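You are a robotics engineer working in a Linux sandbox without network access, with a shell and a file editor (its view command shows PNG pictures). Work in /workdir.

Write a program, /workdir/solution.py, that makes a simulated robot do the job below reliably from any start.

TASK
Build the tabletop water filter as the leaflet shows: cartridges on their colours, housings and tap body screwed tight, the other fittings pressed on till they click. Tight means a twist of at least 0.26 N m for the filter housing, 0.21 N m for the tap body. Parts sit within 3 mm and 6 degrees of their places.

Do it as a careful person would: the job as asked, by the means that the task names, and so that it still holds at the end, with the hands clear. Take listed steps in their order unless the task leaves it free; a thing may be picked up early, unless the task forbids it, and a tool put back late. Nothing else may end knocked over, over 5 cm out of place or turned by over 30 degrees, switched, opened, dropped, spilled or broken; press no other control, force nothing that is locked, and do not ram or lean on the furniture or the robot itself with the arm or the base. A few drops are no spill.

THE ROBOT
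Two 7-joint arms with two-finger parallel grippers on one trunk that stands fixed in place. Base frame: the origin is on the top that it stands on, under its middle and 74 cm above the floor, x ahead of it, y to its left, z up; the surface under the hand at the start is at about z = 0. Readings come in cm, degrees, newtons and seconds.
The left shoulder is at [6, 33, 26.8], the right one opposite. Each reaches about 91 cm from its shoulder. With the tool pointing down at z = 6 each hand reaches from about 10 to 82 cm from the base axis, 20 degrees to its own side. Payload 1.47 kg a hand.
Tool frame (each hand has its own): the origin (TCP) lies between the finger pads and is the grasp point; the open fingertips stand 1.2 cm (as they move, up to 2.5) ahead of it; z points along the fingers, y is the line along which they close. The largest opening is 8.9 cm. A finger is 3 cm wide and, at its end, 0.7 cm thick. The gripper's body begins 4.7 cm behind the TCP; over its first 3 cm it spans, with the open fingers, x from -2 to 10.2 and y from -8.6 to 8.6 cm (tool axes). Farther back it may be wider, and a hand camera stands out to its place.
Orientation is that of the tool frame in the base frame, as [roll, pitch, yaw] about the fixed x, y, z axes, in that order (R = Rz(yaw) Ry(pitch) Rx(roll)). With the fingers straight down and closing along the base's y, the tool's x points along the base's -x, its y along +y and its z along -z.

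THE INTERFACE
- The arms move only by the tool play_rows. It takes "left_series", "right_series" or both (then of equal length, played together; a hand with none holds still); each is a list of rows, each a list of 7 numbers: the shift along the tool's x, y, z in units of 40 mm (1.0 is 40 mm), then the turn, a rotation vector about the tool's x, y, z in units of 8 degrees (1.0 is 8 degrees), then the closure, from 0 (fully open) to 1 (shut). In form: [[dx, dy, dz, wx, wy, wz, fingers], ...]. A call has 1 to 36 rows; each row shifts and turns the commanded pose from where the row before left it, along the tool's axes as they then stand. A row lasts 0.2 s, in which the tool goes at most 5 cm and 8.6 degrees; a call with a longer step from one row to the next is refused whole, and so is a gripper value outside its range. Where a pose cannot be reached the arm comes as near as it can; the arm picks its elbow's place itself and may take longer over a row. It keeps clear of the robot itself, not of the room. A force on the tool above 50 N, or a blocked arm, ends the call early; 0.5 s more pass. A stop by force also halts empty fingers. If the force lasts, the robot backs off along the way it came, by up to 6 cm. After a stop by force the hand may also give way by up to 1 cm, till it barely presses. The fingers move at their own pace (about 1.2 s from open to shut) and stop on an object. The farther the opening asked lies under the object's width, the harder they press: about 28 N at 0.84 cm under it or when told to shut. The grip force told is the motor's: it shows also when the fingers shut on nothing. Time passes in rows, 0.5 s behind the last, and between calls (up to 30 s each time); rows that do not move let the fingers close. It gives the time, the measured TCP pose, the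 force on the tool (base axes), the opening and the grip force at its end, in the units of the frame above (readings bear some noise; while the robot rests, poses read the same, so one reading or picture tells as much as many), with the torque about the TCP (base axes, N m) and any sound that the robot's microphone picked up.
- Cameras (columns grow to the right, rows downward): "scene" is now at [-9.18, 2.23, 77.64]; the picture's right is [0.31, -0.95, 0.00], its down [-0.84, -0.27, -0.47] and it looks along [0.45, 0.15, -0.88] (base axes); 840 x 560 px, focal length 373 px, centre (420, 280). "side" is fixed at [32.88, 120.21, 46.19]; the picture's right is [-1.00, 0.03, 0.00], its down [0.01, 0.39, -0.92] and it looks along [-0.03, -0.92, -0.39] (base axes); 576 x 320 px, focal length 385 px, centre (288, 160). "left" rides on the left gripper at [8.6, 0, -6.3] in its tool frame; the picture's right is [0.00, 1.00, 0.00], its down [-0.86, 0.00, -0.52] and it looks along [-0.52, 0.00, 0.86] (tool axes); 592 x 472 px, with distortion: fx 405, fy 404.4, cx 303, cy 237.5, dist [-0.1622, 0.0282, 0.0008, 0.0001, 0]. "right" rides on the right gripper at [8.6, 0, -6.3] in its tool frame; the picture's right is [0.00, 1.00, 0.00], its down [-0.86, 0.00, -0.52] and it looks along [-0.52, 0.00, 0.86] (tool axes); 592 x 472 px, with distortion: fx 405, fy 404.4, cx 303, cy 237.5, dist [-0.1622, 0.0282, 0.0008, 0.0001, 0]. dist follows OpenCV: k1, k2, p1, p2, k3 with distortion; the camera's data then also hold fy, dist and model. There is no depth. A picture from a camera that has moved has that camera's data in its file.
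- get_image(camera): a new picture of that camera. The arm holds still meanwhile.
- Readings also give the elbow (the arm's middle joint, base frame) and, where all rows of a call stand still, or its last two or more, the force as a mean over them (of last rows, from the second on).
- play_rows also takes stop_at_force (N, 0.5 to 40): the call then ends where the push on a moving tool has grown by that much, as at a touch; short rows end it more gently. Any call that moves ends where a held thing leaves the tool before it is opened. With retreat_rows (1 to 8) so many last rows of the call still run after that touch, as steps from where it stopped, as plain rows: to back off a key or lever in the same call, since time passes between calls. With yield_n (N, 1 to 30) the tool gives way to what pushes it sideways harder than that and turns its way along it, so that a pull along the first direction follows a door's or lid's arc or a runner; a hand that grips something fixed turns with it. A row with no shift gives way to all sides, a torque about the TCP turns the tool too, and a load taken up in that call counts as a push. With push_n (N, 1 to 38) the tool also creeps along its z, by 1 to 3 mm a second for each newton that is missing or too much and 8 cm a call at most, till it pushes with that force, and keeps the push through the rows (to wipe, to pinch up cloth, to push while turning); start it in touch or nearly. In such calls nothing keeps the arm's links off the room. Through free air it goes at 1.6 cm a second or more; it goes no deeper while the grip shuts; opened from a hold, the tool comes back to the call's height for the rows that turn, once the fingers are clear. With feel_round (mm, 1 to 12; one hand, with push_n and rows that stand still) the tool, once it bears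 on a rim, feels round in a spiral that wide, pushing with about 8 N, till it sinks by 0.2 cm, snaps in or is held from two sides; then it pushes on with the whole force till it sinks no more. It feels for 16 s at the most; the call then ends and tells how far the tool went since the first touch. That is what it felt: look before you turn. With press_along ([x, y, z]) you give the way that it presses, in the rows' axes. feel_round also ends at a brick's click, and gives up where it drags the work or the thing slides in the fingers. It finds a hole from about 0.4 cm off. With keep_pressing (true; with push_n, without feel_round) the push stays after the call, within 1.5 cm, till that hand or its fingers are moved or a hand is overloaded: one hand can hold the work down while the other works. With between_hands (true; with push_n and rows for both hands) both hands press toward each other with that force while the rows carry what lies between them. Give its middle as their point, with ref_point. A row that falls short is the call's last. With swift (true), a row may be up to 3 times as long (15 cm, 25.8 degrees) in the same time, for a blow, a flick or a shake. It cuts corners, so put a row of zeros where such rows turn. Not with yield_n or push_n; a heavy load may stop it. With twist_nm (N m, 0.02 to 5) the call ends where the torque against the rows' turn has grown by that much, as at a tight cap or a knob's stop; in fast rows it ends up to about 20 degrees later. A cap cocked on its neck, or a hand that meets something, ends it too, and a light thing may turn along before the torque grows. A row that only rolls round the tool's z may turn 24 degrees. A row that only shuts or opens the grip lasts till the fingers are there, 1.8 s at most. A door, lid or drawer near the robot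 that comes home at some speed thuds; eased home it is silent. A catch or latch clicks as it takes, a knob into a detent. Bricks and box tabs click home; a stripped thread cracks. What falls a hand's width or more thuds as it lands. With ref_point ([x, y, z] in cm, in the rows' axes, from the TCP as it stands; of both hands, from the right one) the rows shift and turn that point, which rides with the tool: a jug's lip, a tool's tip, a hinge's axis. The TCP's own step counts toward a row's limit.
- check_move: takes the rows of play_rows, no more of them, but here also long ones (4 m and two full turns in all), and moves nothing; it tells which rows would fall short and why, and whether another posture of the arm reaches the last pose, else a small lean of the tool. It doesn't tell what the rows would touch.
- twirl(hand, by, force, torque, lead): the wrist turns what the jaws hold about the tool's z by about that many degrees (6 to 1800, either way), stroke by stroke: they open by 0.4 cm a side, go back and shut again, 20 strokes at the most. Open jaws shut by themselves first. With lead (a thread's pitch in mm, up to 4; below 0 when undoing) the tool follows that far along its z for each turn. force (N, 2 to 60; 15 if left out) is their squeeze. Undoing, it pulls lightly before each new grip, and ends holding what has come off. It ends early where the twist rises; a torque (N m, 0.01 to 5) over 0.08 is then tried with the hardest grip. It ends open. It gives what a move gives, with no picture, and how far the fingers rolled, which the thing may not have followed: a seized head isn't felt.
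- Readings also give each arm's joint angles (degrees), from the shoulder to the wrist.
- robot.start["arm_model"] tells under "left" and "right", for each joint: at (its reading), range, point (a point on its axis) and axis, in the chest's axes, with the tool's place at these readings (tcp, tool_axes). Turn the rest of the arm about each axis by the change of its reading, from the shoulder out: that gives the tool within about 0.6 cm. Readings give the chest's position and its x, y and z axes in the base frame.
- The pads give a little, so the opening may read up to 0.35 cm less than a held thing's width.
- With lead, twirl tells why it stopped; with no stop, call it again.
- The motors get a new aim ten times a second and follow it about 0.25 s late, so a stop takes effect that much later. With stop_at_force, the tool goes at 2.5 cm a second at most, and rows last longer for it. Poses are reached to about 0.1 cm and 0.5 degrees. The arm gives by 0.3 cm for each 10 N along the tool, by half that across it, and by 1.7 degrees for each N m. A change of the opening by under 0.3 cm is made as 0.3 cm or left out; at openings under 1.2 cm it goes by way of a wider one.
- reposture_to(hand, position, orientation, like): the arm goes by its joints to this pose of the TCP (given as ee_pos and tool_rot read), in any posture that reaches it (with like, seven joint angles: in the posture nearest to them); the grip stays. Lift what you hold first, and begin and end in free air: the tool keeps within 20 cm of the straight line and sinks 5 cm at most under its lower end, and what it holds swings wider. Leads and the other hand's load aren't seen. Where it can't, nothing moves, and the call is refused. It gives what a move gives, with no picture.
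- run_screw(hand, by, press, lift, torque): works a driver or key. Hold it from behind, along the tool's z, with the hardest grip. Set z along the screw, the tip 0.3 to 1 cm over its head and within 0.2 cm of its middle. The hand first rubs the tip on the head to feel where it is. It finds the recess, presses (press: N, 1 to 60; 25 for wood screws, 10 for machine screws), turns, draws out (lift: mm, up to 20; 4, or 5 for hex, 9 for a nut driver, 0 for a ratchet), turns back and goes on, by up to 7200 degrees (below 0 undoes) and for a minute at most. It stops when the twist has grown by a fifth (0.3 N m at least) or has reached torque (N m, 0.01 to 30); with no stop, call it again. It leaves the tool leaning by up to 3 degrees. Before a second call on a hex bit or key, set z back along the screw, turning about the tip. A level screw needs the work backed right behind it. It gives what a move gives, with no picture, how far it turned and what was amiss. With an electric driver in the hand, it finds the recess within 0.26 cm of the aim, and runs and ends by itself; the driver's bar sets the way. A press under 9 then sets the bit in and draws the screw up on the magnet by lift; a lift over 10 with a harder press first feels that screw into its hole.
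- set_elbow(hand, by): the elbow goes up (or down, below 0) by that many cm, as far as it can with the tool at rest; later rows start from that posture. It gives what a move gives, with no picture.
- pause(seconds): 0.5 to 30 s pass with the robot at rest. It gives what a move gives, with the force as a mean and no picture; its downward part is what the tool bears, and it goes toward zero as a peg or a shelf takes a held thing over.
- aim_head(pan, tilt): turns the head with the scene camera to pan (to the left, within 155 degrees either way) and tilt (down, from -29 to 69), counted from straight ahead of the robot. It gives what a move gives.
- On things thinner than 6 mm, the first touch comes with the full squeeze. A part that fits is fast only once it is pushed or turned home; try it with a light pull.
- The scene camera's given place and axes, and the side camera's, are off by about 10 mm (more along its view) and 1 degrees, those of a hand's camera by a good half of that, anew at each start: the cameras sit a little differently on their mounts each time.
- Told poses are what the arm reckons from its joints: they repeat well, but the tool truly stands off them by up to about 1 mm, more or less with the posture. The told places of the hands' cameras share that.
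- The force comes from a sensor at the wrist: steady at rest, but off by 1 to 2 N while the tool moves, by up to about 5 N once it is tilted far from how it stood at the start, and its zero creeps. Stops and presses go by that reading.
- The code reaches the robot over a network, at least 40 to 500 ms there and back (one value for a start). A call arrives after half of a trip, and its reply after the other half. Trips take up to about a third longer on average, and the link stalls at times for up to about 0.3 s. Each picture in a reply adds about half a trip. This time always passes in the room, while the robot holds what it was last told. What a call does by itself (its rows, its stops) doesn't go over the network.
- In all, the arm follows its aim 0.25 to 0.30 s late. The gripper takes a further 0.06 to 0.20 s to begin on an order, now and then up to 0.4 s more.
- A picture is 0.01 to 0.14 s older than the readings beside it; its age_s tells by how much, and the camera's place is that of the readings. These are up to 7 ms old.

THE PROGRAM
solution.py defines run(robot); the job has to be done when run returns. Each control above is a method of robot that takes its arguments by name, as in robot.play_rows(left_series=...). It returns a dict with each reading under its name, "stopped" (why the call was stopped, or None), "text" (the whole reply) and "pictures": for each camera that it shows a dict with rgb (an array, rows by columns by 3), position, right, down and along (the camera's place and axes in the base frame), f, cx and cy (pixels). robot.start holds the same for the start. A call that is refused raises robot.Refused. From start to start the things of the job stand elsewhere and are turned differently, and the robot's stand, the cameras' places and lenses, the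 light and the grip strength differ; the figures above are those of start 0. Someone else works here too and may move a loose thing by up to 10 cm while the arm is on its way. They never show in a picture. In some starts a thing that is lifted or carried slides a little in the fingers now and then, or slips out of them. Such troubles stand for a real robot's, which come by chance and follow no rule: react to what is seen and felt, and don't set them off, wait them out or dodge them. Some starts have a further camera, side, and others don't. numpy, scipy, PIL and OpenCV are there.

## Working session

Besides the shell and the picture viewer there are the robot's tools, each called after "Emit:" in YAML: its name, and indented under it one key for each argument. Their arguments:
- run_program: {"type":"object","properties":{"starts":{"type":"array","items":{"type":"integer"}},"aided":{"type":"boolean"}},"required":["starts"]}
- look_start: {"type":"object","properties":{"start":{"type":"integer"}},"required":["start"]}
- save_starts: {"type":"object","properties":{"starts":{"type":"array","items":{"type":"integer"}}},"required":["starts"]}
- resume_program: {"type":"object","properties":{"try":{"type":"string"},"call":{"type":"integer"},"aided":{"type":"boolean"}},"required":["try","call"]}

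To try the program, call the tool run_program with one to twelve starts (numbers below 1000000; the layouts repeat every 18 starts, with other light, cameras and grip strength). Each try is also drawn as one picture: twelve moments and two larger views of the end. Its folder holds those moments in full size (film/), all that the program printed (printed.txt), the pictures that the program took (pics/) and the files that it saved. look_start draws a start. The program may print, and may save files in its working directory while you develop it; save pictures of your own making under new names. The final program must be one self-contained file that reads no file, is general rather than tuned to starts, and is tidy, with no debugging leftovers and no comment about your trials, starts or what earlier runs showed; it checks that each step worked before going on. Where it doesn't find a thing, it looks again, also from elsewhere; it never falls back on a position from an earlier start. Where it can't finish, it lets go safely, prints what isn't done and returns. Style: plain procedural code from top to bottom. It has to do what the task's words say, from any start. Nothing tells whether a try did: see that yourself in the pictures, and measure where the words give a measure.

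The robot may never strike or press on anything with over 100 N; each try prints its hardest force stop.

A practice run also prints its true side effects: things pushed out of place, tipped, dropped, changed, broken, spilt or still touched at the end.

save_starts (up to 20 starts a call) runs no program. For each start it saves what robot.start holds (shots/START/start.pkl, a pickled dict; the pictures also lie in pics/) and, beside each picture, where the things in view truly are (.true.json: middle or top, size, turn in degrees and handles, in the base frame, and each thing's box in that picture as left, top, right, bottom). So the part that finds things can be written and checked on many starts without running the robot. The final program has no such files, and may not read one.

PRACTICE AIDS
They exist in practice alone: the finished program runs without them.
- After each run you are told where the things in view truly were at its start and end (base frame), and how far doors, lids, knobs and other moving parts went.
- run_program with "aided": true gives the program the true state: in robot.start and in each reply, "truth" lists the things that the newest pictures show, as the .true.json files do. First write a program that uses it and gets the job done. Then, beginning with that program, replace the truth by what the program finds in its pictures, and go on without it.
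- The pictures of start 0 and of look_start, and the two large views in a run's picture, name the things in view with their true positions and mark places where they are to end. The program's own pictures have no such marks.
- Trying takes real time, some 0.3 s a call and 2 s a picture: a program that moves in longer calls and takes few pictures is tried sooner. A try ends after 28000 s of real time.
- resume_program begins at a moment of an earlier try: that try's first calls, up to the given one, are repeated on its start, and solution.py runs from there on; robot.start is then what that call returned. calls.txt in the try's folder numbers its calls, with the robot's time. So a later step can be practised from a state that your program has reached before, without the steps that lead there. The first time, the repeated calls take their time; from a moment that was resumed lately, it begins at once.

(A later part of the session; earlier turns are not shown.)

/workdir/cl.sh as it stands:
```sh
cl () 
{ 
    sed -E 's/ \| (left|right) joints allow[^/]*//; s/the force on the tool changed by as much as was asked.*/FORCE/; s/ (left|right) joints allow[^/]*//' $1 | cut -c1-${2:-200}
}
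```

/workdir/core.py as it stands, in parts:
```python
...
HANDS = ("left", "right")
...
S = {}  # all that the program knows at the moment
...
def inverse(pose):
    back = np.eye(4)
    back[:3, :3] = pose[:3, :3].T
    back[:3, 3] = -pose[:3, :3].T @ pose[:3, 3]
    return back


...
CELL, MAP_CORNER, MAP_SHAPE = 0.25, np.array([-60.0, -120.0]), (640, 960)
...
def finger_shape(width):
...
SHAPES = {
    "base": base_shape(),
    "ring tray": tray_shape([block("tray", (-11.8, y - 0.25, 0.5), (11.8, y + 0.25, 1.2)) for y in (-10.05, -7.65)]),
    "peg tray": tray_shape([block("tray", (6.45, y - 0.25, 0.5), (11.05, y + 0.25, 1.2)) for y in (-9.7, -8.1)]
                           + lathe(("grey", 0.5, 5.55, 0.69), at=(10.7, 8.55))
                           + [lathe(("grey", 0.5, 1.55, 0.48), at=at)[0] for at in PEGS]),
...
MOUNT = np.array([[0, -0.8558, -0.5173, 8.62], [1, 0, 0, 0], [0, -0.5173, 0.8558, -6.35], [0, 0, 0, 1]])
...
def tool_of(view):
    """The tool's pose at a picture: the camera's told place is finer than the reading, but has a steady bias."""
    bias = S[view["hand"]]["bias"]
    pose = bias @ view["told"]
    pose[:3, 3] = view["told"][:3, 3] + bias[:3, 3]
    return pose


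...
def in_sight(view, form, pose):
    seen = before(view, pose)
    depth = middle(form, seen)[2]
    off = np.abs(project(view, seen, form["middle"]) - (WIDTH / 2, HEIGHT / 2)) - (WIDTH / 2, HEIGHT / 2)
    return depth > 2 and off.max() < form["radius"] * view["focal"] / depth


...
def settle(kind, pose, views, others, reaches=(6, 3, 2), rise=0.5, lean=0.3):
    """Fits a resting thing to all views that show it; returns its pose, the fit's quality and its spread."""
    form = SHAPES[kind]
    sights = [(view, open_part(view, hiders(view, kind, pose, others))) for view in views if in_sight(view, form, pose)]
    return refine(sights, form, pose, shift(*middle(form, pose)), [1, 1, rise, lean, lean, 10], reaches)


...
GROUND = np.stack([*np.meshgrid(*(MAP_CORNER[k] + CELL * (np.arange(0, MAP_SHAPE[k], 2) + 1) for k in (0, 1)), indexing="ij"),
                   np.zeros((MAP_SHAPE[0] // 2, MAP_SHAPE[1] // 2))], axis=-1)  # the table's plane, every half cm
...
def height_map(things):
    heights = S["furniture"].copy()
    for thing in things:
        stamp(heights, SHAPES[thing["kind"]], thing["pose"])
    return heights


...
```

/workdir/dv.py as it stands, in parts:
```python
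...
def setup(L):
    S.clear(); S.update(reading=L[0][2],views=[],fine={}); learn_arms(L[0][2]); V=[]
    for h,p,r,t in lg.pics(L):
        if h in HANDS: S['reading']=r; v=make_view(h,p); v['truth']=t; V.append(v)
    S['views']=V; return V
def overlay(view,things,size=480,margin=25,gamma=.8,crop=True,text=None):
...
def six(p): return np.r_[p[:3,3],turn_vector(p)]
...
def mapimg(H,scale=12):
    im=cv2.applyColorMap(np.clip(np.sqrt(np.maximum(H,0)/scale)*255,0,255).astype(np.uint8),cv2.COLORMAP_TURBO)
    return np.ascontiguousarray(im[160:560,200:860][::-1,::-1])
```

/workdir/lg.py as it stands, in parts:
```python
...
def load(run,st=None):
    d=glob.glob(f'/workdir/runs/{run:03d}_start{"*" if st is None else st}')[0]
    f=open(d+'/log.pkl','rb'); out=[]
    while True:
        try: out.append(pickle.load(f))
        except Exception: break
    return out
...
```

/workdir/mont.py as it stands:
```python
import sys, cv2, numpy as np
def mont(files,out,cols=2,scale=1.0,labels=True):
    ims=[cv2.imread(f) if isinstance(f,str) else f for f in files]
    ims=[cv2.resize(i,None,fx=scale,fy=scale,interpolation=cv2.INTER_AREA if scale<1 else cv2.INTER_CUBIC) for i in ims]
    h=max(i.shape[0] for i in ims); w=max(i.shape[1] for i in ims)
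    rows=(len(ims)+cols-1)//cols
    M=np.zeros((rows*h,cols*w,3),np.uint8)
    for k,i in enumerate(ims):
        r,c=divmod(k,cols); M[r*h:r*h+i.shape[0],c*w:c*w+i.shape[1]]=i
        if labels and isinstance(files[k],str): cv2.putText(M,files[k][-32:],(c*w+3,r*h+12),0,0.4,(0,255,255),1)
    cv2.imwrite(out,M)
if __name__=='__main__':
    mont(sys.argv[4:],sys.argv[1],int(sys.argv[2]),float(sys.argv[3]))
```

Emit:
run_program:
  starts: [12,13,14]
  aided: true

```text
start 12: the program ran to its end; ended at 181 s after 80 calls; force stops 0; side effects: none; picture: runs/008_start12/film.png
truly, at the start (base frame, cm): filter base middle [30.9, 26.3, 3.1], turned 20.0 degrees; sealing ring middle [26.8, 62.9, 1.4], turned -90.0 degrees; yellow cartridge middle [34.9, 71.5, 4.6], turned -62.0 degrees; sealing ring middle [26.8, 54.3, 1.4], turned -90.0 degrees; black cartridge middle [5.3, 58.6, 4.6], turned 31.0 degrees; sealing ring middle [26.7, 45.7, 1.4], turned -90.0 degrees; green cartridge middle [35.4, 58.6, 5.1], turned 127.0 degrees; tap washer middle [27.8, -22.7, 1.5], turned -88.0 degrees; drip well middle [17.2, -19.2, 0.9], turned -176.0 degrees; drip grid middle [35.7, -13.1, 1.8], turned -88.0 degrees; filter housing middle [22.8, 72.9, 2.8], turned 126.0 degrees; filter housing middle [44.0, 54.2, 5.6], turned -90.0 degrees; filter housing middle [43.9, 45.6, 5.6], turned -90.0 degrees; red elbow middle [29.1, 3.5, 0.8], turned -165.0 degrees; orange elbow middle [15.4, 5.5, 0.8], turned 177.0 degrees; pressure gauge middle [36.6, 4.3, 1.7], turned -95.0 degrees
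truly, at the end (base frame, cm): filter base middle [30.9, 26.3, 3.1], turned 20.0 degrees; sealing ring middle [18.4, 25.4, 3.9], turned -94.0 degrees; yellow cartridge middle [18.4, 25.5, 8.3], turned -140.0 degrees; sealing ring middle [26.4, 28.4, 4.6], turned -36.0 degrees; black cartridge middle [5.3, 58.6, 4.6], turned 31.0 degrees; sealing ring middle [34.4, 31.4, 3.9], turned -50.0 degrees; green cartridge middle [35.7, 59.1, 5.1], turned 127.0 degrees; tap washer middle [27.8, -22.7, 1.5], turned -88.0 degrees; drip well middle [17.2, -19.2, 0.9], turned -176.0 degrees; drip grid middle [35.7, -13.1, 1.8], turned -88.0 degrees; filter housing middle [22.8, 72.9, 2.8], turned 126.0 degrees; filter housing middle [44.3, 54.7, 5.6], turned -90.0 degrees; filter housing middle [44.3, 46.1, 5.6], turned -90.0 degrees; red elbow middle [29.1, 3.5, 0.8], turned -165.0 degrees; orange elbow middle [15.4, 5.5, 0.8], turned 177.0 degrees; pressure gauge middle [36.6, 4.3, 1.7], turned -95.0 degrees
ERR housing Trouble('no hand reaches its place')
181 597 19

start 13: the program ran to its end; ended at 498 s after 211 calls; force stops 1, the hardest at 52 N; side effects: none; picture: runs/008_start13/film.png
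truly, at the start (base frame, cm): filter base middle [31.7, 23.9, 3.1], turned -32.0 degrees; sealing ring middle [26.4, 63.6, 1.4], turned -90.0 degrees; yellow cartridge middle [37.1, 45.8, 5.1], turned 86.0 degrees; sealing ring middle [26.4, 55.0, 1.4], turned -90.0 degrees; black cartridge middle [57.7, 47.7, 4.6], turned 4.0 degrees; sealing ring middle [26.4, 46.4, 1.4], turned -90.0 degrees; green cartridge middle [34.0, 56.1, 5.1], turned 103.0 degrees; tap washer middle [25.8, -25.1, 1.5], turned -91.0 degrees; drip well middle [34.1, -25.2, 1.4], turned -91.0 degrees; drip grid middle [34.2, -15.9, 1.8], turned -91.0 degrees; filter housing middle [43.6, 55.0, 5.6], turned -90.0 degrees; filter housing middle [43.6, 46.4, 5.6], turned -90.0 degrees; red elbow middle [46.2, 0.8, 0.8], turned 75.0 degrees; orange elbow middle [20.7, -14.4, 0.8], turned -27.0 degrees; pressure gauge middle [38.1, 2.8, 1.7], turned -38.0 degrees; flow knob middle [5.2, 13.6, 1.1], turned -111.0 degrees
truly, at the end (base frame, cm): filter base middle [31.7, 23.9, 3.1], turned -32.0 degrees; sealing ring middle [26.4, 63.6, 1.4], turned -90.0 degrees; yellow cartridge middle [37.1, 45.8, 5.1], turned 86.0 degrees; sealing ring middle [26.4, 55.0, 1.4], turned -90.0 degrees; black cartridge middle [57.7, 47.7, 4.6], turned 4.0 degrees; sealing ring middle [26.4, 46.4, 1.4], turned -90.0 degrees; green cartridge middle [34.0, 56.1, 5.1], turned 103.0 degrees; tap washer middle [25.5, -25.1, 1.5], turned -91.0 degrees; drip well middle [33.8, -25.2, 1.4], turned -91.0 degrees; drip grid middle [40.3, 14.5, 5.0], turned -32.0 degrees; filter housing middle [12.5, 64.8, 2.8], turned -108.0 degrees; filter housing middle [43.6, 55.0, 5.6], turned -90.0 degrees; filter housing middle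 [43.6, 46.4, 5.6], turned -90.0 degrees; red elbow middle [46.2, 0.8, 0.8], turned 75.0 degrees; orange elbow middle [20.5, -14.4, 0.8], turned -28.0 degrees; pressure gauge middle [38.1, 2.8, 1.7], turned -38.0 degrees
ERR tap washer Trouble('no hand finds a way to take it')
ERR drip well Trouble('no hand finds a way to take it')
ERR tap body Trouble('it was not found')
ERR spout Trouble('no hand finds a way to take it')
498 1574 59

start 14: the program ran to its end; ended at 616 s after 200 calls; force stops 1, the hardest at 50 N; side effects: none; picture: runs/008_start14/film.png
truly, at the start (base frame, cm): filter base middle [28.2, -0.2, 3.1], turned 34.0 degrees; sealing ring middle [25.3, 39.4, 1.4], turned -92.0 degrees; yellow cartridge middle [42.9, 38.6, 5.1], turned 53.0 degrees; sealing ring middle [25.0, 30.8, 1.4], turned -92.0 degrees; black cartridge middle [50.7, 32.0, 4.6], turned -102.0 degrees; sealing ring middle [24.8, 22.2, 1.4], turned -92.0 degrees; green cartridge middle [32.1, 28.4, 5.1], turned -66.0 degrees; tap washer middle [27.9, -47.1, 1.5], turned -88.0 degrees; drip well middle [36.2, -46.8, 1.4], turned -88.0 degrees; drip grid middle [35.8, -37.5, 1.8], turned -88.0 degrees; filter housing middle [53.4, 8.8, 2.8], turned 151.0 degrees; filter housing middle [42.2, 30.4, 5.6], turned -92.0 degrees; filter housing middle [42.0, 21.8, 5.6], turned -92.0 degrees; red elbow middle [43.9, -23.9, 1.2], turned 108.0 degrees; orange elbow middle [20.6, -21.5, 0.8], turned -114.0 degrees; pressure gauge middle [29.3, -28.5, 2.2], turned 170.0 degrees
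truly, at the end (base frame, cm): filter base middle [27.6, -0.6, 3.1], turned 35.0 degrees; sealing ring middle [15.8, -4.6, 3.9], turned -175.0 degrees; yellow cartridge middle [43.0, 38.5, 5.1], turned 53.0 degrees; sealing ring middle [25.1, 30.8, 1.4], turned -91.0 degrees; black cartridge middle [50.7, 32.0, 4.6], turned -102.0 degrees; sealing ring middle [24.8, 22.2, 1.4], turned -91.0 degrees; green cartridge middle [32.1, 28.4, 5.1], turned -66.0 degrees; tap washer middle [27.9, -47.1, 1.5], turned -88.0 degrees; drip well middle [36.2, -46.8, 1.4], turned -88.0 degrees; drip grid middle [35.8, -37.5, 1.8], turned -88.0 degrees; filter housing middle [53.4, 8.8, 2.8], turned 151.0 degrees; filter housing middle [42.3, 30.3, 5.6], turned -91.0 degrees; filter housing middle [42.0, 21.7, 5.6], turned -91.0 degrees; red elbow middle [43.9, -23.9, 1.2], turned 108.0 degrees; orange elbow middle [22.4, -9.7, 5.4], turned 34.0 degrees; pressure gauge middle [26.2, -6.5, 5.4], turned 102.0 degrees
ERR red elbow Trouble('no hand finds a way to take it')
615 2105 45
```

```bash
cd /workdir; . ./cl.sh; cl runs/008_start12/notes.txt 170
```

```text
36 88 things [base ring  peg t spout housi housi housi green yello miner ring ring ring red e orang flow  gauge drip  black tap w tap b drip ]
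36 88 PLAN ring left True 30.0 30.1 0.80 0.80 [26.7 62.9 1.20]
38 103 see ring 0.81 [-0.09 0.07 0.05 0.17 0.05 -1.21]
39 106 down ring -0.24 [0.01 -0.05 0.27 -0.07 -0.15 -0.11] None
40 107 grip ring 0.36 25.6
42 111 held ring 0.34 [0.33 -0.05 -0.01 0.12 1.85 1.46] | 0.80 [0.58 -0.23 -0.30 -1.48 0.84 2.12]
42 111 base base 0.59 [-0.01 0 0.03 0 0 0.04]
44 113 held ring 0.82 [0.04 0.01 -0.02 -0.66 -0.04 -0.87] | 0.82 [0.05 0.02 -0.04 -0.69 -0.03 -0.84]
44 113 base base 0.60 [0 -0.04 0.03 0 0 0.01]
45 115 touch ring -0.08 [0.05 0.04]
48 118 base base 0.59 [0.01 0.02 -0.01 0 0 -0.01]
48 118 after ring 0.44 [-0.05 -0.04 0.06 1.59 0.47 -3.28] true [-0.03 -0.12 -0.10 0 -94.0]
48 118 PLAN ring left True 0 0.05 0.80 0.80 [26.7 54.3 1.20]
50 122 see ring 0.72 [-0.18 -0.19 0.01 -0.05 -0.05 0.52]
51 126 down ring -0.07 [0.05 -0.04 0.07 -0.14 -0.14 0.07] stopped in row 11 (left hand): FORCE
52 127 grip ring 0.79 28.2
54 131 held ring 0.70 [-0.08 0.02 -0.07 0.44 0.44 -0.72] | 0.46 [-0.31 -0.07 0.51 -1.01 8.49 -1.95]
54 131 base base 0.73 [0.01 0.01 -0.03 -0.01 0 -0.06]
55 134 touch ring 0.03 [0.06 0.02]
58 136 base base 0.78 [0.01 -0.01 0 -0.01 0 0.01]
58 136 after ring 0.70 [0.01 -0.02 0.85 1.37 6.61 -2.11] true [-0.02 -0.05 -0.30 13.0 -36.0]
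58 136 PLAN ring left True 0 0.06 0.80 0.80 [26.7 45.7 1.20]
60 141 see ring 0.74 [-0.14 -0.16 0.01 -0.05 -0.02 -1.11]
61 144 down ring -0.08 [0.02 -0.05 0.08 0.24 -0.14 0] None
62 145 grip ring 0.83 28.0
64 148 held ring 0.72 [-0.09 -0.04 -0.06 -1.28 -0.12 0.14] | 0.46 [-0.22 0.06 0.51 -1.89 7.82 2.41]
64 148 base base 0.69 [-0.04 0.03 -0.03 -0.01 0.01 0.07]
65 151 touch ring 0 [0.02 -0.02]
68 153 base base 0.79 [0 0.02 0 0 0 -0.02]
68 153 after ring 0.47 [0.05 0.07 0.07 -0.66 0.90 3.99] true [0.05 0.02 -0.10 0 -50.0]
68 153 PLAN yellow cartridge left True 15.0 15.0 3.80 0.80 [34.8 71.6 0.01]
70 157 see yellow cartridge 0.72 [-0.04 -0.06 0.03 0.11 -0.05 -1.42]
71 160 down yellow cartridge 0.06 [-0.03 0.01 -0.05 -0.04 -0.12 -0.03] None
72 162 grip yellow cartridge 3.64 27.8
74 166 held yellow cartridge 0.63 [0.04 0 -0.02 -0.07 0.23 0.34] | 0.31 [0.04 -0.01 1.05 -0.12 7.13 0.37]
74 166 base base 0.73 [-0.02 0.02 0.03 0 0 -0.02]
75 171 touch yellow cartridge 0.02 [0.05 -0.03]/ stopped in row 20 (left hand): FORCE
78 173 base base 0.72 [0.04 0.01 0.01 0 0 -0.05]
78 173 after yellow cartridge 0.64 [0.03 0.02 -0.03 0.29 -0.28 0.86] true [-0.01 -0.02 -0.10 0 -140.0]
78 173 ERROR housing Trouble('no hand reaches its place') 
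```

```bash
cd /workdir; . ./cl.sh; cl runs/008_start13/notes.txt 170
```

```text
36 87 things [base ring  peg t housi housi housi green yello miner ring ring ring flow  gauge drip  black]
75 189 ERROR tap washer Trouble('no hand finds a way to take it') 
75 189 ERROR drip well Trouble('no hand finds a way to take it') 
75 189 PLAN mineral cartridge left False 45.0 45.0 3.20 0.80 [30.7 4.29 1.61]
76 194 TROUBLE no free way for the left hand
77 196 PLAN mineral cartridge left False 30.0 60.0 3.20 0.80 [30.7 4.29 1.61]
80 208 see mineral cartridge 0.68 [-0.09 0.02 0.01 0.17 -0.14 0]
81 211 down mineral cartridge 0.07 [-0.03 -0.05 -0.06 0.20 -0.14 -0.35] None
82 213 grip mineral cartridge 3.19 27.8
84 218 held mineral cartridge 0.38 [0 0 -0.02 0.02 0.14 0.18] | 0.38 [0 0 -0.02 0.04 0.15 0.17]
85 220 set mineral cartridge 0.06
87 223 PLAN mineral cartridge left True 0 0.18 3.20 0.80 [14.3 0.18 0.01]
89 227 see mineral cartridge 0.44 [0.12 -0.07 0.03 0.05 -0.02 -2.78]
90 230 down mineral cartridge 0.05 [-0.12 -0.01 -0.05 0.09 -0.06 -0.12] None
91 232 grip mineral cartridge 3.17 27.9
93 235 held mineral cartridge 0.51 [0.15 0 -0.09 -0.25 -0.42 0.11] | 0.51 [0.15 0 -0.10 -0.27 -0.47 0.35]
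93 235 base base 0.46 [-0.01 -0.02 -0.01 0 0 -0.01]
94 238 touch mineral cartridge 1.10 [-0.01 -0.03]/ stopped in row 10 (left hand): FORCE
95 255 feel/ the left tool went since the first touch: [-0.07, 0.15, -0.55] [-6.70 -4.90 7.90]
97 258 felt mineral cartridge 0.49 [-0.02 0.09]
98 259 press 8 0.51 / stopped in row 6 (left hand): FORCE
99 261 press 13 0.45 / stopped in row 6 (left hand): FORCE
100 263 press 18 0.36 
101 266 press 24 -0.06 snap/ heard: snap / stopped in row 8 (left hand): FORCE
104 268 base base 0.51 [0 0.05 0.03 0 0 0.02]
104 268 after mineral cartridge 0.47 [0 -0.06 0.01 -0.16 -0.42 -0.20] true None
104 268 PLAN drip grid right True 0 0.18 1.30 0.80 [34.2 -15.8 0.50]
108 281 see drip grid 0.58 [0.11 0.34 0.32 4.43 -2.22 0.90]
109 284 down drip grid -0.04 [-0.08 0.10 0.04 0.31 -0.04 0.19] None
110 285 grip drip grid 1.28 27.8
112 288 held drip grid 0.29 [-0.11 0.03 -0.06 0.71 1.54 -1.14] | 0.33 [-0.28 0.02 0.35 0 0.78 -1.20]
112 288 base base 0.41 [-0.08 0.07 0.07 0 0 -1.09]
113 293 touch drip grid -0.01 [0.10 -0.04]/ stopped in row 16 (right hand): FORCE
114 295 press 8 -0.07 / stopped in row 6 (right hand): FORCE
115 297 press 13 -0.08 / stopped in row 6 (right hand): FORCE
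116 299 press 18 -0.10 
117 301 press 24 -0.62 
118 304 press 30 -0.65 / stops so far: 1, the hardest at 52 N / stopped in row 9 (right hand): the force on the tool passed its limit at 52 N (the readings are from after
121 306 base base 0.61 [-0.04 0 0.10 0 0.01 -0.16]
121 306 after drip grid 0.46 [-0.02 0.20 0.20 -1.40 0.33 0.23] true [0.33 0.19 -0.10 0 -31.0]
162 380 ERROR tap body Trouble('it was not found') / stops so far: 1, the hardest at 52 N
162 380 PLAN spout right True 0 0.18 1.20 0.80 [42.4 -26.5 0.50]
164 387 see spout 0.29 [-0.47 -0.85 0 0.07 -0.03 3.82]
164 387 LOST the spout is not where it was/ stops so far: 1, the hardest at 52 N
166 390 PLAN spout right True 0 0.18 1.20 0.80 [42.5 -20.7 0.02]
168 394 see spout 0.27 [0.35 0.21 0.03 0.11 0.02 5.65]
168 394 LOST the spout is not where it was/ stops so far: 1, the hardest at 52 N
170 397 PLAN spout right True 0 0.18 1.20 0.80 [42.5 -20.7 -0.01]
172 401 see spout 0.25 [0.25 0.52 -0.22 0.02 -0.03 0.23]
172 401 LOST the spout is not where it was/ stops so far: 1, the hardest at 52 N
174 404 PLAN spout right True 0 0.18 1.20 0.80 [42.6 -20.6 0.50]
176 408 see spout 0.26 [0.45 0.35 0 -0.01 -0.01 3.82]
177 412 down spout -0.07 [-0.03 -0.07 0.07 -0.11 0.11 -0.07] None
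178 413 grip spout 1.23 27.7
180 417 held spout 0.42 [-0.30 0.03 0 0.05 -0.44 1.84] | 0.50 [-0.11 0.05 1.04 -0.74 1.23 1.72]
180 417 base base 0.72 [0.17 -0.18 0.01 0 0 -0.14]
181 421 touch spout -0.32 [0.03 -0.01]/ stops so far: 1, the hardest at 52 N [0.30 0.20 -0.20]
182 422 press 8 -1.00 / stops so far: 1, the hardest at 52 N [0.30 -0.20 0]
183 424 press 13 -1.82 / stops so far: 1, the hardest at 52 N [0.20 0 -0.30]
184 426 press 18 -2.77 / stops so far: 1, the hardest at 52 N [0.20 0.20 -0.60]
185 428 press 24 -3.91 / stops so far: 1, the hardest at 52 N [0.40 0.10 -0.10]
186 431 press 30 -4.05 / stops so far: 1, the hardest at 52 N [-0.80 -4.20 18.2]
188 434 TROUBLE the right hand did not get there: None/ stops so far: 1, the hardest at 52 N
189 436 PLAN spout left True 0 0.18 1.20 0.80 [34.4 17.8 5.55]
193 450 see spout 0.27 [-0.40 -0.12 0.24 -4.07 2.06 -2.01]
194 454 down spout -0.03 [0.03 0 0.03 -0.29 -0.22 0.07] None
195 455 grip spout 0 23.2
195 455 TROUBLE the fingers did not get the spout/ stops so far: 1, the hardest at 52 N
197 458 PLAN spout right True 4.56 0.18 1.20 0.80 [34.0 17.9 5.79]
201 472 see spout 0.19 [0.43 -0.35 -0.20 -2.00 -3.15 5.77]
201 472 LOST the spout is not where it was/ stops so far: 1, the hardest at 52 N
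209 488 ERROR spout Trouble('no hand finds a way to take it') / stops so far: 1, the hardest at 52 N
```

```bash
cd /workdir; . ./cl.sh; cl runs/008_start14/notes.txt 170
```

```text
38 109 things [base ring  peg t spout housi housi housi green yello miner ring ring ring red e orang flow  gauge drip  black tap w tap b drip ]
38 109 PLAN ring left True 15.0 15.0 0.80 0.80 [25.2 39.5 1.20]
40 137 see ring 0.73 [-0.15 -0.11 0.01 -0.05 -0.04 3.40]
41 141 down ring -0.32 [0.16 -0.07 0.29 -0.08 -0.03 -0.12] None
42 143 grip ring 0.48 26.1
44 148 held ring 0.65 [-0.02 0.16 -0.02 2.70 7.91 1.40] | 0.66 [-0.01 0.15 -0.05 2.57 8.06 0.77]
44 148 base base 0.58 [-0.05 0.01 0.05 0.01 0 0]
46 151 held ring 0.71 [0.05 0 -0.01 0.60 0.07 1.25] | 0.72 [0.05 0 -0.01 0.60 0.10 1.27]
46 151 base base 0.54 [0.02 -0.03 0.02 0 0 0.03]
47 155 touch ring 0.05 [-0.03 -0.04]
50 158 base base 0.59 [0.01 0.03 -0.02 0.01 0 -0.01]
50 158 after ring 0.40 [0 -0.01 0.58 -2.34 5.52 -1.33] true [0 -0.12 -0.20 14.0 -175.0]
50 158 PLAN flow knob left True 15.0 15.0 2.80 0.80 [10.5 -19.8 0.01]
53 177 TROUBLE the left hand did not get there: None left hand out of reach, approached as far as the arm can: row 9 (row 9: the arm would meet the other arm; short by 3.
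54 179 PLAN flow knob left True 15.0 15.0 2.80 0.80 [10.5 -19.8 0.01]
56 182 see flow knob 0.49 [0.02 0.11 -0.01 0.01 0.06 0.89]
57 186 down flow knob 0.06 [-0.01 0.02 -0.06 -0.06 -0.16 0] None
58 188 grip flow knob 2.81 28.1
60 191 held flow knob 0.48 [-0.10 0 0.13 -0.11 -1.29 -0.56] | 0.50 [-0.24 0 0.22 -0.15 -0.59 -0.80]
60 191 base base 0.62 [-0.04 0 -0.06 -0.01 0.02 -0.03]
61 195 touch flow knob 1.09 [-0.02 0.04]/ stopped in row 9 (left hand): FORCE
62 200 feel/ the left tool went since the first touch: [-0.16, 0.4, -0.77] / heard: snap / stops so far: 1, the hardest at 50 N / stopped in row 3 (left hand): the force 
64 202 felt flow knob -0.78 [-0.19 0.43]
65 204 press 8 -0.78 snap/ stops so far: 1, the hardest at 50 N / stopped in row 5 (left hand): FORCE
68 208 base base 0.60 [-0.36 0.75 0 -0.01 0.01 0.28]
68 208 after flow knob 0.58 [-0.06 0.05 -0.13 0.03 1.04 0.25] true None
68 208 PLAN orange elbow left False 30.5 60.0 2.80 0.80 [22.4 -21.8 0.90]
70 215 see orange elbow 0.59 [0 0.10 -0.08 -1.42 1.52 -2.15]
71 219 down orange elbow 0.01 [-0.01 -0.03 -0.01 0.18 -0.17 0.12] None
72 221 grip orange elbow 2.81 28.6
75 231 held orange elbow 0.55 [-0.01 0.01 -0.01 0.67 0.15 -1.73] | 0.56 [-0.02 0.02 0 0.99 0.01 -1.78]
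76 235 set orange elbow -0.09
78 238 PLAN orange elbow right True 0 0.05 1.80 0.80 [42.3 -11.8 0.01]
82 255 see orange elbow 0.62 [0.04 0 -0.03 -0.12 -0.01 1.89]
83 259 down orange elbow 0 [0.10 -0.03 0 -0.39 -0.08 -0.28] None
84 261 grip orange elbow 1.79 28.3
86 268 held orange elbow 0.39 [-0.07 -0.01 -0.01 0.17 -1.01 -0.96] | 0.39 [-0.13 -0.01 0.02 0.22 0.16 0.10]
86 268 base base 0.70 [-0.04 -0.13 -0.04 0 0.01 0.05]
87 271 touch orange elbow 1.20 [0.05 -0.06]/ stops so far: 1, the hardest at 50 N / stopped in row 9 (right hand): FORCE
88 278 feel/ the right tool went since the first touch: [0.02, -0.11, 0.02] / stops so far: 1, the hardest at 50 N / stopped in row 3 (right hand): it sank and bears agai
90 281 felt orange elbow 0.15 [0.02 -0.12]
91 284 press 8 0.15 / stops so far: 1, the hardest at 50 N / stopped in row 5 (right hand): FORCE
92 286 press 13 0.15 / stops so far: 1, the hardest at 50 N / stopped in row 6 (right hand): FORCE
93 288 press 18 0.03 snap/ heard: snap / stops so far: 1, the hardest at 50 N / stopped in row 7 (right hand): FORCE
96 292 base base 0.71 [-0.03 0.03 -0.01 0 0 0]
96 292 after orange elbow 0.49 [-0.01 -0.04 -0.03 -0.29 -0.11 -0.91] true [0.33 -0.39 -0.10 0 33.0]
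96 292 ERROR red elbow Trouble('no hand finds a way to take it') / stops so far: 1, the hardest at 50 N
96 292 PLAN gauge left True 0 0.05 4.00 0.80 [29.3 -28.5 0.51]
101 317 see gauge 0.58 [-0.04 0.11 0.02 0.12 0.06 -1.01]
102 321 down gauge 0 [0.01 -0.01 0 0.02 0.03 -0.13] None
103 324 grip gauge 3.96 27.2
105 327 held gauge 0.44 [-0.04 -0.01 0.08 -0.30 -2.63 0.01] | 0.47 [-0.26 -0.02 0.25 -0.75 -3.83 -0.47]
105 327 base base 0.61 [-0.04 0.12 0.07 0 0 -0.10]
106 331 touch gauge 1.17 [0.05 0.07]/ stops so far: 1, the hardest at 50 N / stopped in row 10 (left hand): FORCE
107 334 feel/ the left tool went since the first touch: [0.0, 0.08, -1.09] / stops so far: 1, the hardest at 50 N / stopped in row 3 (left hand): it sank and bears again,
109 338 felt gauge 0.08 [0.02 0.05]
110 340 press 8 0.08 / stops so far: 1, the hardest at 50 N / stopped in row 5 (left hand): FORCE
111 342 press 13 0.07 / stops so far: 1, the hardest at 50 N / stopped in row 6 (left hand): FORCE
112 344 press 18 0.05 / stops so far: 1, the hardest at 50 N / stopped in row 7 (left hand): FORCE
113 347 press 24 0.05 / stops so far: 1, the hardest at 50 N / stopped in row 8 (left hand): FORCE
114 350 press 30 -0.35 snap/ heard: snap / stops so far: 1, the hardest at 50 N [-2.30 8.60 24.4]
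116 354 TROUBLE the left hand did not get there: None/ stops so far: 1, the hardest at 50 N
117 356 PLAN gauge right True 0 0.06 4.00 0.80 [26.3 -5.32 3.76]
121 368 see gauge 0.54 [-0.05 0.15 0.03 4.34 1.61 3.54]
122 372 down gauge 0.01 [0.05 0.04 -0.01 -0.11 -0.27 0.30] None
123 374 grip gauge 4.00 28.2
125 376 held gauge 0.50 [0.05 -0.04 0.07 0.10 -4.02 0.13] | 0.51 [-0.03 -0.01 0.17 -0.34 -4.16 -0.63]
125 376 base base 0.12 [0.32 -0.23 0 0 0 -0.53]
126 379 touch gauge 3.96 [0.13 0.09]/ heard: pop / stops so far: 1, the hardest at 50 N / stopped in row 3 (right hand): FORCE
127 396 feel/ the right tool went since the first touch: [0.07, -0.26, 7.44] / stops so far: 1, the hardest at 50 N [-0.20 0.20 0.10]
129 404 felt gauge 1.41 [0.11 -0.25]
129 404 TROUBLE the gauge does not go onto its seat/ stops so far: 1, the hardest at 50 N / stopped in row 27 (right hand): FORCE
132 408 held gauge 0.41 [-0.07 0.03 0.13 -0.49 -5.27 -0.60] | 0.43 [-0.13 0.04 0.19 -0.90 -5.63 -1.63]
134 410 held gauge 0.40 [-0.05 0.01 0.06 -0.37 -0.15 -0.99] | 0.42 [-0.08 0.01 0.10 -0.74 -0.22 -1.77]
135 414 set gauge -0.02
137 418 PLAN gauge right True 0 0.06 4.00 0.80 [42.3 -11.7 0.01]
139 420 see gauge 0.43 [0.43 -0.46 0.06 -2.99 -3.87 -0.12]
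140 424 down gauge 0.09 [0.11 -0.02 -0.09 0.08 0.02 0.11] None
141 426 grip gauge 4.00 26.9
143 430 held gauge 0.39 [0.16 0 -0.02 -0.55 6.98 0.81] | 0.40 [0.20 0.01 -0.06 -0.65 7.48 1.26]
143 430 base base 0.64 [0.73 -0.61 -0.05 0 0 0.89]
145 432 held gauge 0.33 [0.02 -0.01 -0.03 -0.23 -0.17 0.48] | 0.34 [-0.04 0.01 0.07 0.88 -2.21 -1.09]
145 432 base base 0.64 [-0.01 -0.02 0 0 0 -0.02]
146 436 touch gauge 1.39 [0.06 0]/ stops so far: 1, the hardest at 50 N / stopped in row 9 (right hand): FORCE
147 455 feel/ the right tool went since the first touch: [-0.05, 0.15, -0.06] / stops so far: 1, the hardest at 50 N [2.20 -17.0 15.0]
149 458 felt gauge 0.24 [0.06 0.17]
150 460 press 8 0.24 / stops so far: 1, the hardest at 50 N / stopped in row 5 (right hand): FORCE
151 462 press 13 0.24 / stops so far: 1, the hardest at 50 N / stopped in row 6 (right hand): FORCE
152 465 press 18 0.11 snap/ heard: snap / stops so far: 1, the hardest at 50 N / stopped in row 7 (right hand): FORCE
155 468 base base 0.68 [-0.02 0.01 0 0 0 0.02]
155 468 after gauge 0.56 [-0.01 0.06 -0.15 3.29 2.00 -0.17] true [0.08 0.04 -0.10 0 102.0]
155 468 PLAN mineral cartridge right False 20.0 70.0 3.20 0.80 [28.8 -18.9 1.61]
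157 473 see mineral cartridge 0.63 [-0.03 -0.03 -0.09 -0.02 -0.24 -0.02]
158 478 down mineral cartridge -0.03 [0.07 -0.05 0.01 -0.37 -0.14 0.01] None
159 480 grip mineral cartridge 3.20 27.9
161 485 held mineral cartridge 0.41 [0 0 0.01 0 0.29 0.12] | 0.39 [0.23 0.01 0.42 0.06 14.7 -0.75]
162 490 set mineral cartridge 0.04
164 493 PLAN mineral cartridge right True 0 0.05 3.20 0.80 [42.3 -11.8 0.01]
166 497 see mineral cartridge 0.57 [-0.01 -0.02 0 -0.08 0.07 -1.06]
167 502 down mineral cartridge 0.01 [0.04 -0.04 -0.01 0 0.08 0.07] None
168 504 grip mineral cartridge 3.15 27.7
170 507 held mineral cartridge 0.44 [0.01 -0.01 -0.03 0.14 -0.44 -0.15] | 0.43 [0.02 -0.01 -0.04 0.16 -0.49 -0.37]
170 507 base base 0.50 [-0.04 -0.02 -0.01 0 0 0]
171 511 touch mineral cartridge 1.19 [0.03 -0.01]/ stops so far: 1, the hardest at 50 N / stopped in row 10 (right hand): FORCE
172 529 feel/ the right tool went since the first touch: [0.26, 0.17, -0.56] / stops so far: 1, the hardest at 50 N [-5.20 3.20 8.30]
174 532 felt mineral cartridge 0.54 [0.24 0.21]
175 534 press 8 0.56 / stops so far: 1, the hardest at 50 N / stopped in row 6 (right hand): FORCE
176 537 press 13 0.55 / stops so far: 1, the hardest at 50 N / stopped in row 6 (right hand): FORCE
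177 539 press 18 0.56 / stops so far: 1, the hardest at 50 N / stopped in row 7 (right hand): FORCE
178 542 press 24 0.49 / stops so far: 1, the hardest at 50 N [-2.50 -3.40 21.7]
179 545 press 30 -0.15 / stops so far: 1, the hardest at 50 N [-1.80 -4.10 32.5]
181 549 TROUBLE the right hand did not get there: None/ stops so far: 1, the hardest at 50 N
182 551 PLAN mineral cartridge left True 0 0.05 3.20 0.80 [36.6 10.2 3.76]
185 565 see mineral cartridge 0.50 [-0.51 0.64 0.62 -0.22 -0.25 3.13]
186 570 down mineral cartridge -0.03 [0.05 -0.01 0.03 0.27 0.15 0.28] None
187 571 grip mineral cartridge 3.15 28.0
189 573 held mineral cartridge 0.50 [-0.01 0 -0.03 -0.22 -0.40 -0.03] | 0.50 [0 0 -0.04 -0.23 -0.44 0.04]
189 573 base base 0.56 [0.12 -0.05 0.07 0 0.01 -0.07]
190 577 touch mineral cartridge 1.15 [0.03 0.05]/ stops so far: 1, the hardest at 50 N / stopped in row 10 (left hand): FORCE
191 595 feel/ the left tool went since the first touch: [0.01, 0.02, -0.56] / stops so far: 1, the hardest at 50 N [-5.40 0.10 7.20]
193 598 felt mineral cartridge 0.53 [0.08 0.02]
194 600 press 8 0.54 / stops so far: 1, the hardest at 50 N / stopped in row 6 (left hand): FORCE
195 603 press 13 0.55 / stops so far: 1, the hardest at 50 N / stopped in row 6 (left hand): FORCE
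196 605 press 18 0.12 snap/ heard: snap / stops so far: 1, the hardest at 50 N / stopped in row 7 (left hand): FORCE
199 609 base base 0.59 [0.01 -0.04 0.04 -0.01 0 0.05]
199 609 after mineral cartridge 0.45 [-0.03 0.03 0.17 2.01 -1.57 -0.07] true None
```

```bash
cd /workdir; cat >> dv.py <<'E'
import glob
def state(run,st,k=0):
    """restores S from the k-th saved state; returns the log and all views"""
    L=lg.load(run,st); V=setup(L); S.update(pickle.load(open(sorted(glob.glob('/workdir/runs/%03d_start%d/state*.pkl'%(run,st)))[k],'rb')))
    n=[i for i,r in enumerate(L) if r[0]=='get_image' and r[1]['camera'] in HANDS]
    for v,i in zip(V,n): v['n']=i
    return L,V
E
python3 - <<'E'
from dv import *
L,V=state(8,13)
for t in S['things']: print(t['kind'],six(t['pose']).round(1),end='; ')
x,y=GROUND[...,0],GROUND[...,1]; T=S['table']; print('\ntable',x[T].min(),x[T].max(),y[T].min(),y[T].max())
im=mapimg(height_map(S['things'])); m=cv2.resize(S['bare'].astype(np.uint8)*255,MAP_SHAPE[::-1],interpolation=0)[160:560,200:860][::-1,::-1]
ims=[cv2.resize(cv2.rotate(v['image'][...,::-1].copy(),cv2.ROTATE_180),(330,257)) for v in V[:8]]
cv2.imwrite('v/a.png',np.vstack([np.hstack([im,np.dstack([m]*3)]),np.hstack(ims[:4]),np.hstack(ims[4:])]))
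E
```

```text
base [ 31.7  24.1   0.    0.   -0.2 -31.5]; ring tray [ 35.3  55.    0.   -0.    0.  -90. ]; peg tray [ 34.4 -16.7   0.    0.    0.  -91.1]; housing [ 14.1  69.6   2.8  82.2  59.9 -82.2]; housing [43.6 46.3  0.5  0.   0.  -6.1]; housing [43.6 54.9  0.5  0.   0.   0.4]; green cartridge [34.  56.1  0.5  0.   0.  -1. ]; yellow cartridge [37.1 45.8  0.5  0.   0.   1.3]; mineral cartridge [  30.7    4.3    1.6 -124.4    6.1  124.4]; ring [26.4 63.6  1.2  0.   0.  -0.2]; ring [26.4 55.   1.2  0.   0.   0.8]; ring [26.4 46.4  1.2  0.   0.  -2.8]; flow knob [ 5.1 13.6  0.   0.   0.   0.7]; gauge [38.1  2.8  0.   0.   0.   0.4]; drip grid [ 34.2 -15.8   0.5   0.    0.  -91.3]; black cartridge [57.7 47.7  0.   0.   0.   0.6]; 
table -5.25 67.25 -39.75 80.75
```

View /workdir/v/a.png

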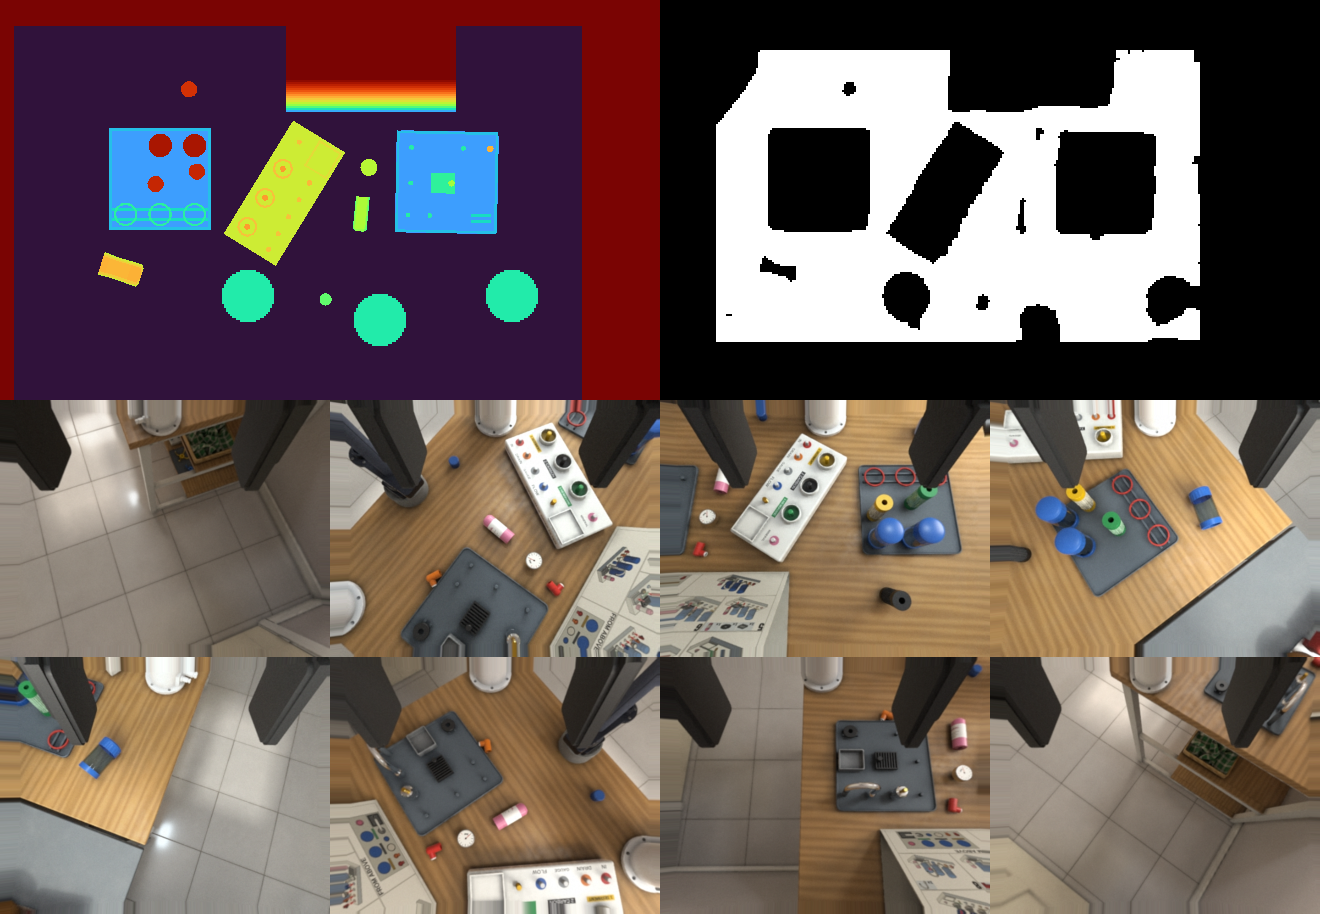

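```bash
cd /workdir; python3 - <<'E'
from dv import *
L,V=state(8,13)
for h in HANDS: print(h,six(S[h]['mount']@inverse(MOUNT)),six(S[h]['bias']),S[h]['white'])
b=S['base']['pose']; ims=[]
for k,v in enumerate(V[:16]):
    if in_sight(v,SHAPES['base'],b):
        p,q,_=settle('base',b,[v],[],(2,),.01,.01); print(k,v['hand'],round(q,2),end='; ')
for k in (8,9,10,12,13,14):
    v=V[k]; ims.append(overlay(v,[(SHAPES['base'],b),(finger_shape(v['opening']),tool_of(v))],520,crop=False))
cv2.imwrite('v/a.png',np.vstack([np.hstack(ims[:3]),np.hstack(ims[3:])]))
E
```

```text
left [-0.52  0.48  0.3   0.18 -0.14  0.27] [ 0.01 -0.01  0.11  0.08 -0.04 -0.01] [0.98 1.   0.98]
right [-0.94 -0.62  0.44  0.71 -0.13  1.74] [ 0.   -0.13  0.01  0.09 -0.04 -0.05] [1.02 1.   0.96]
1 left 0.48; 2 left 0.61; 3 left 0.61; 4 left 0.0; 5 right 0.27; 6 right 0.0; 8 right 0.31; 9 right 0.29; 10 right 0.32; 11 right 0.0; 12 left 0.63; 13 left 0.64; 14 left 0.76; 15 left 0.56; 
```

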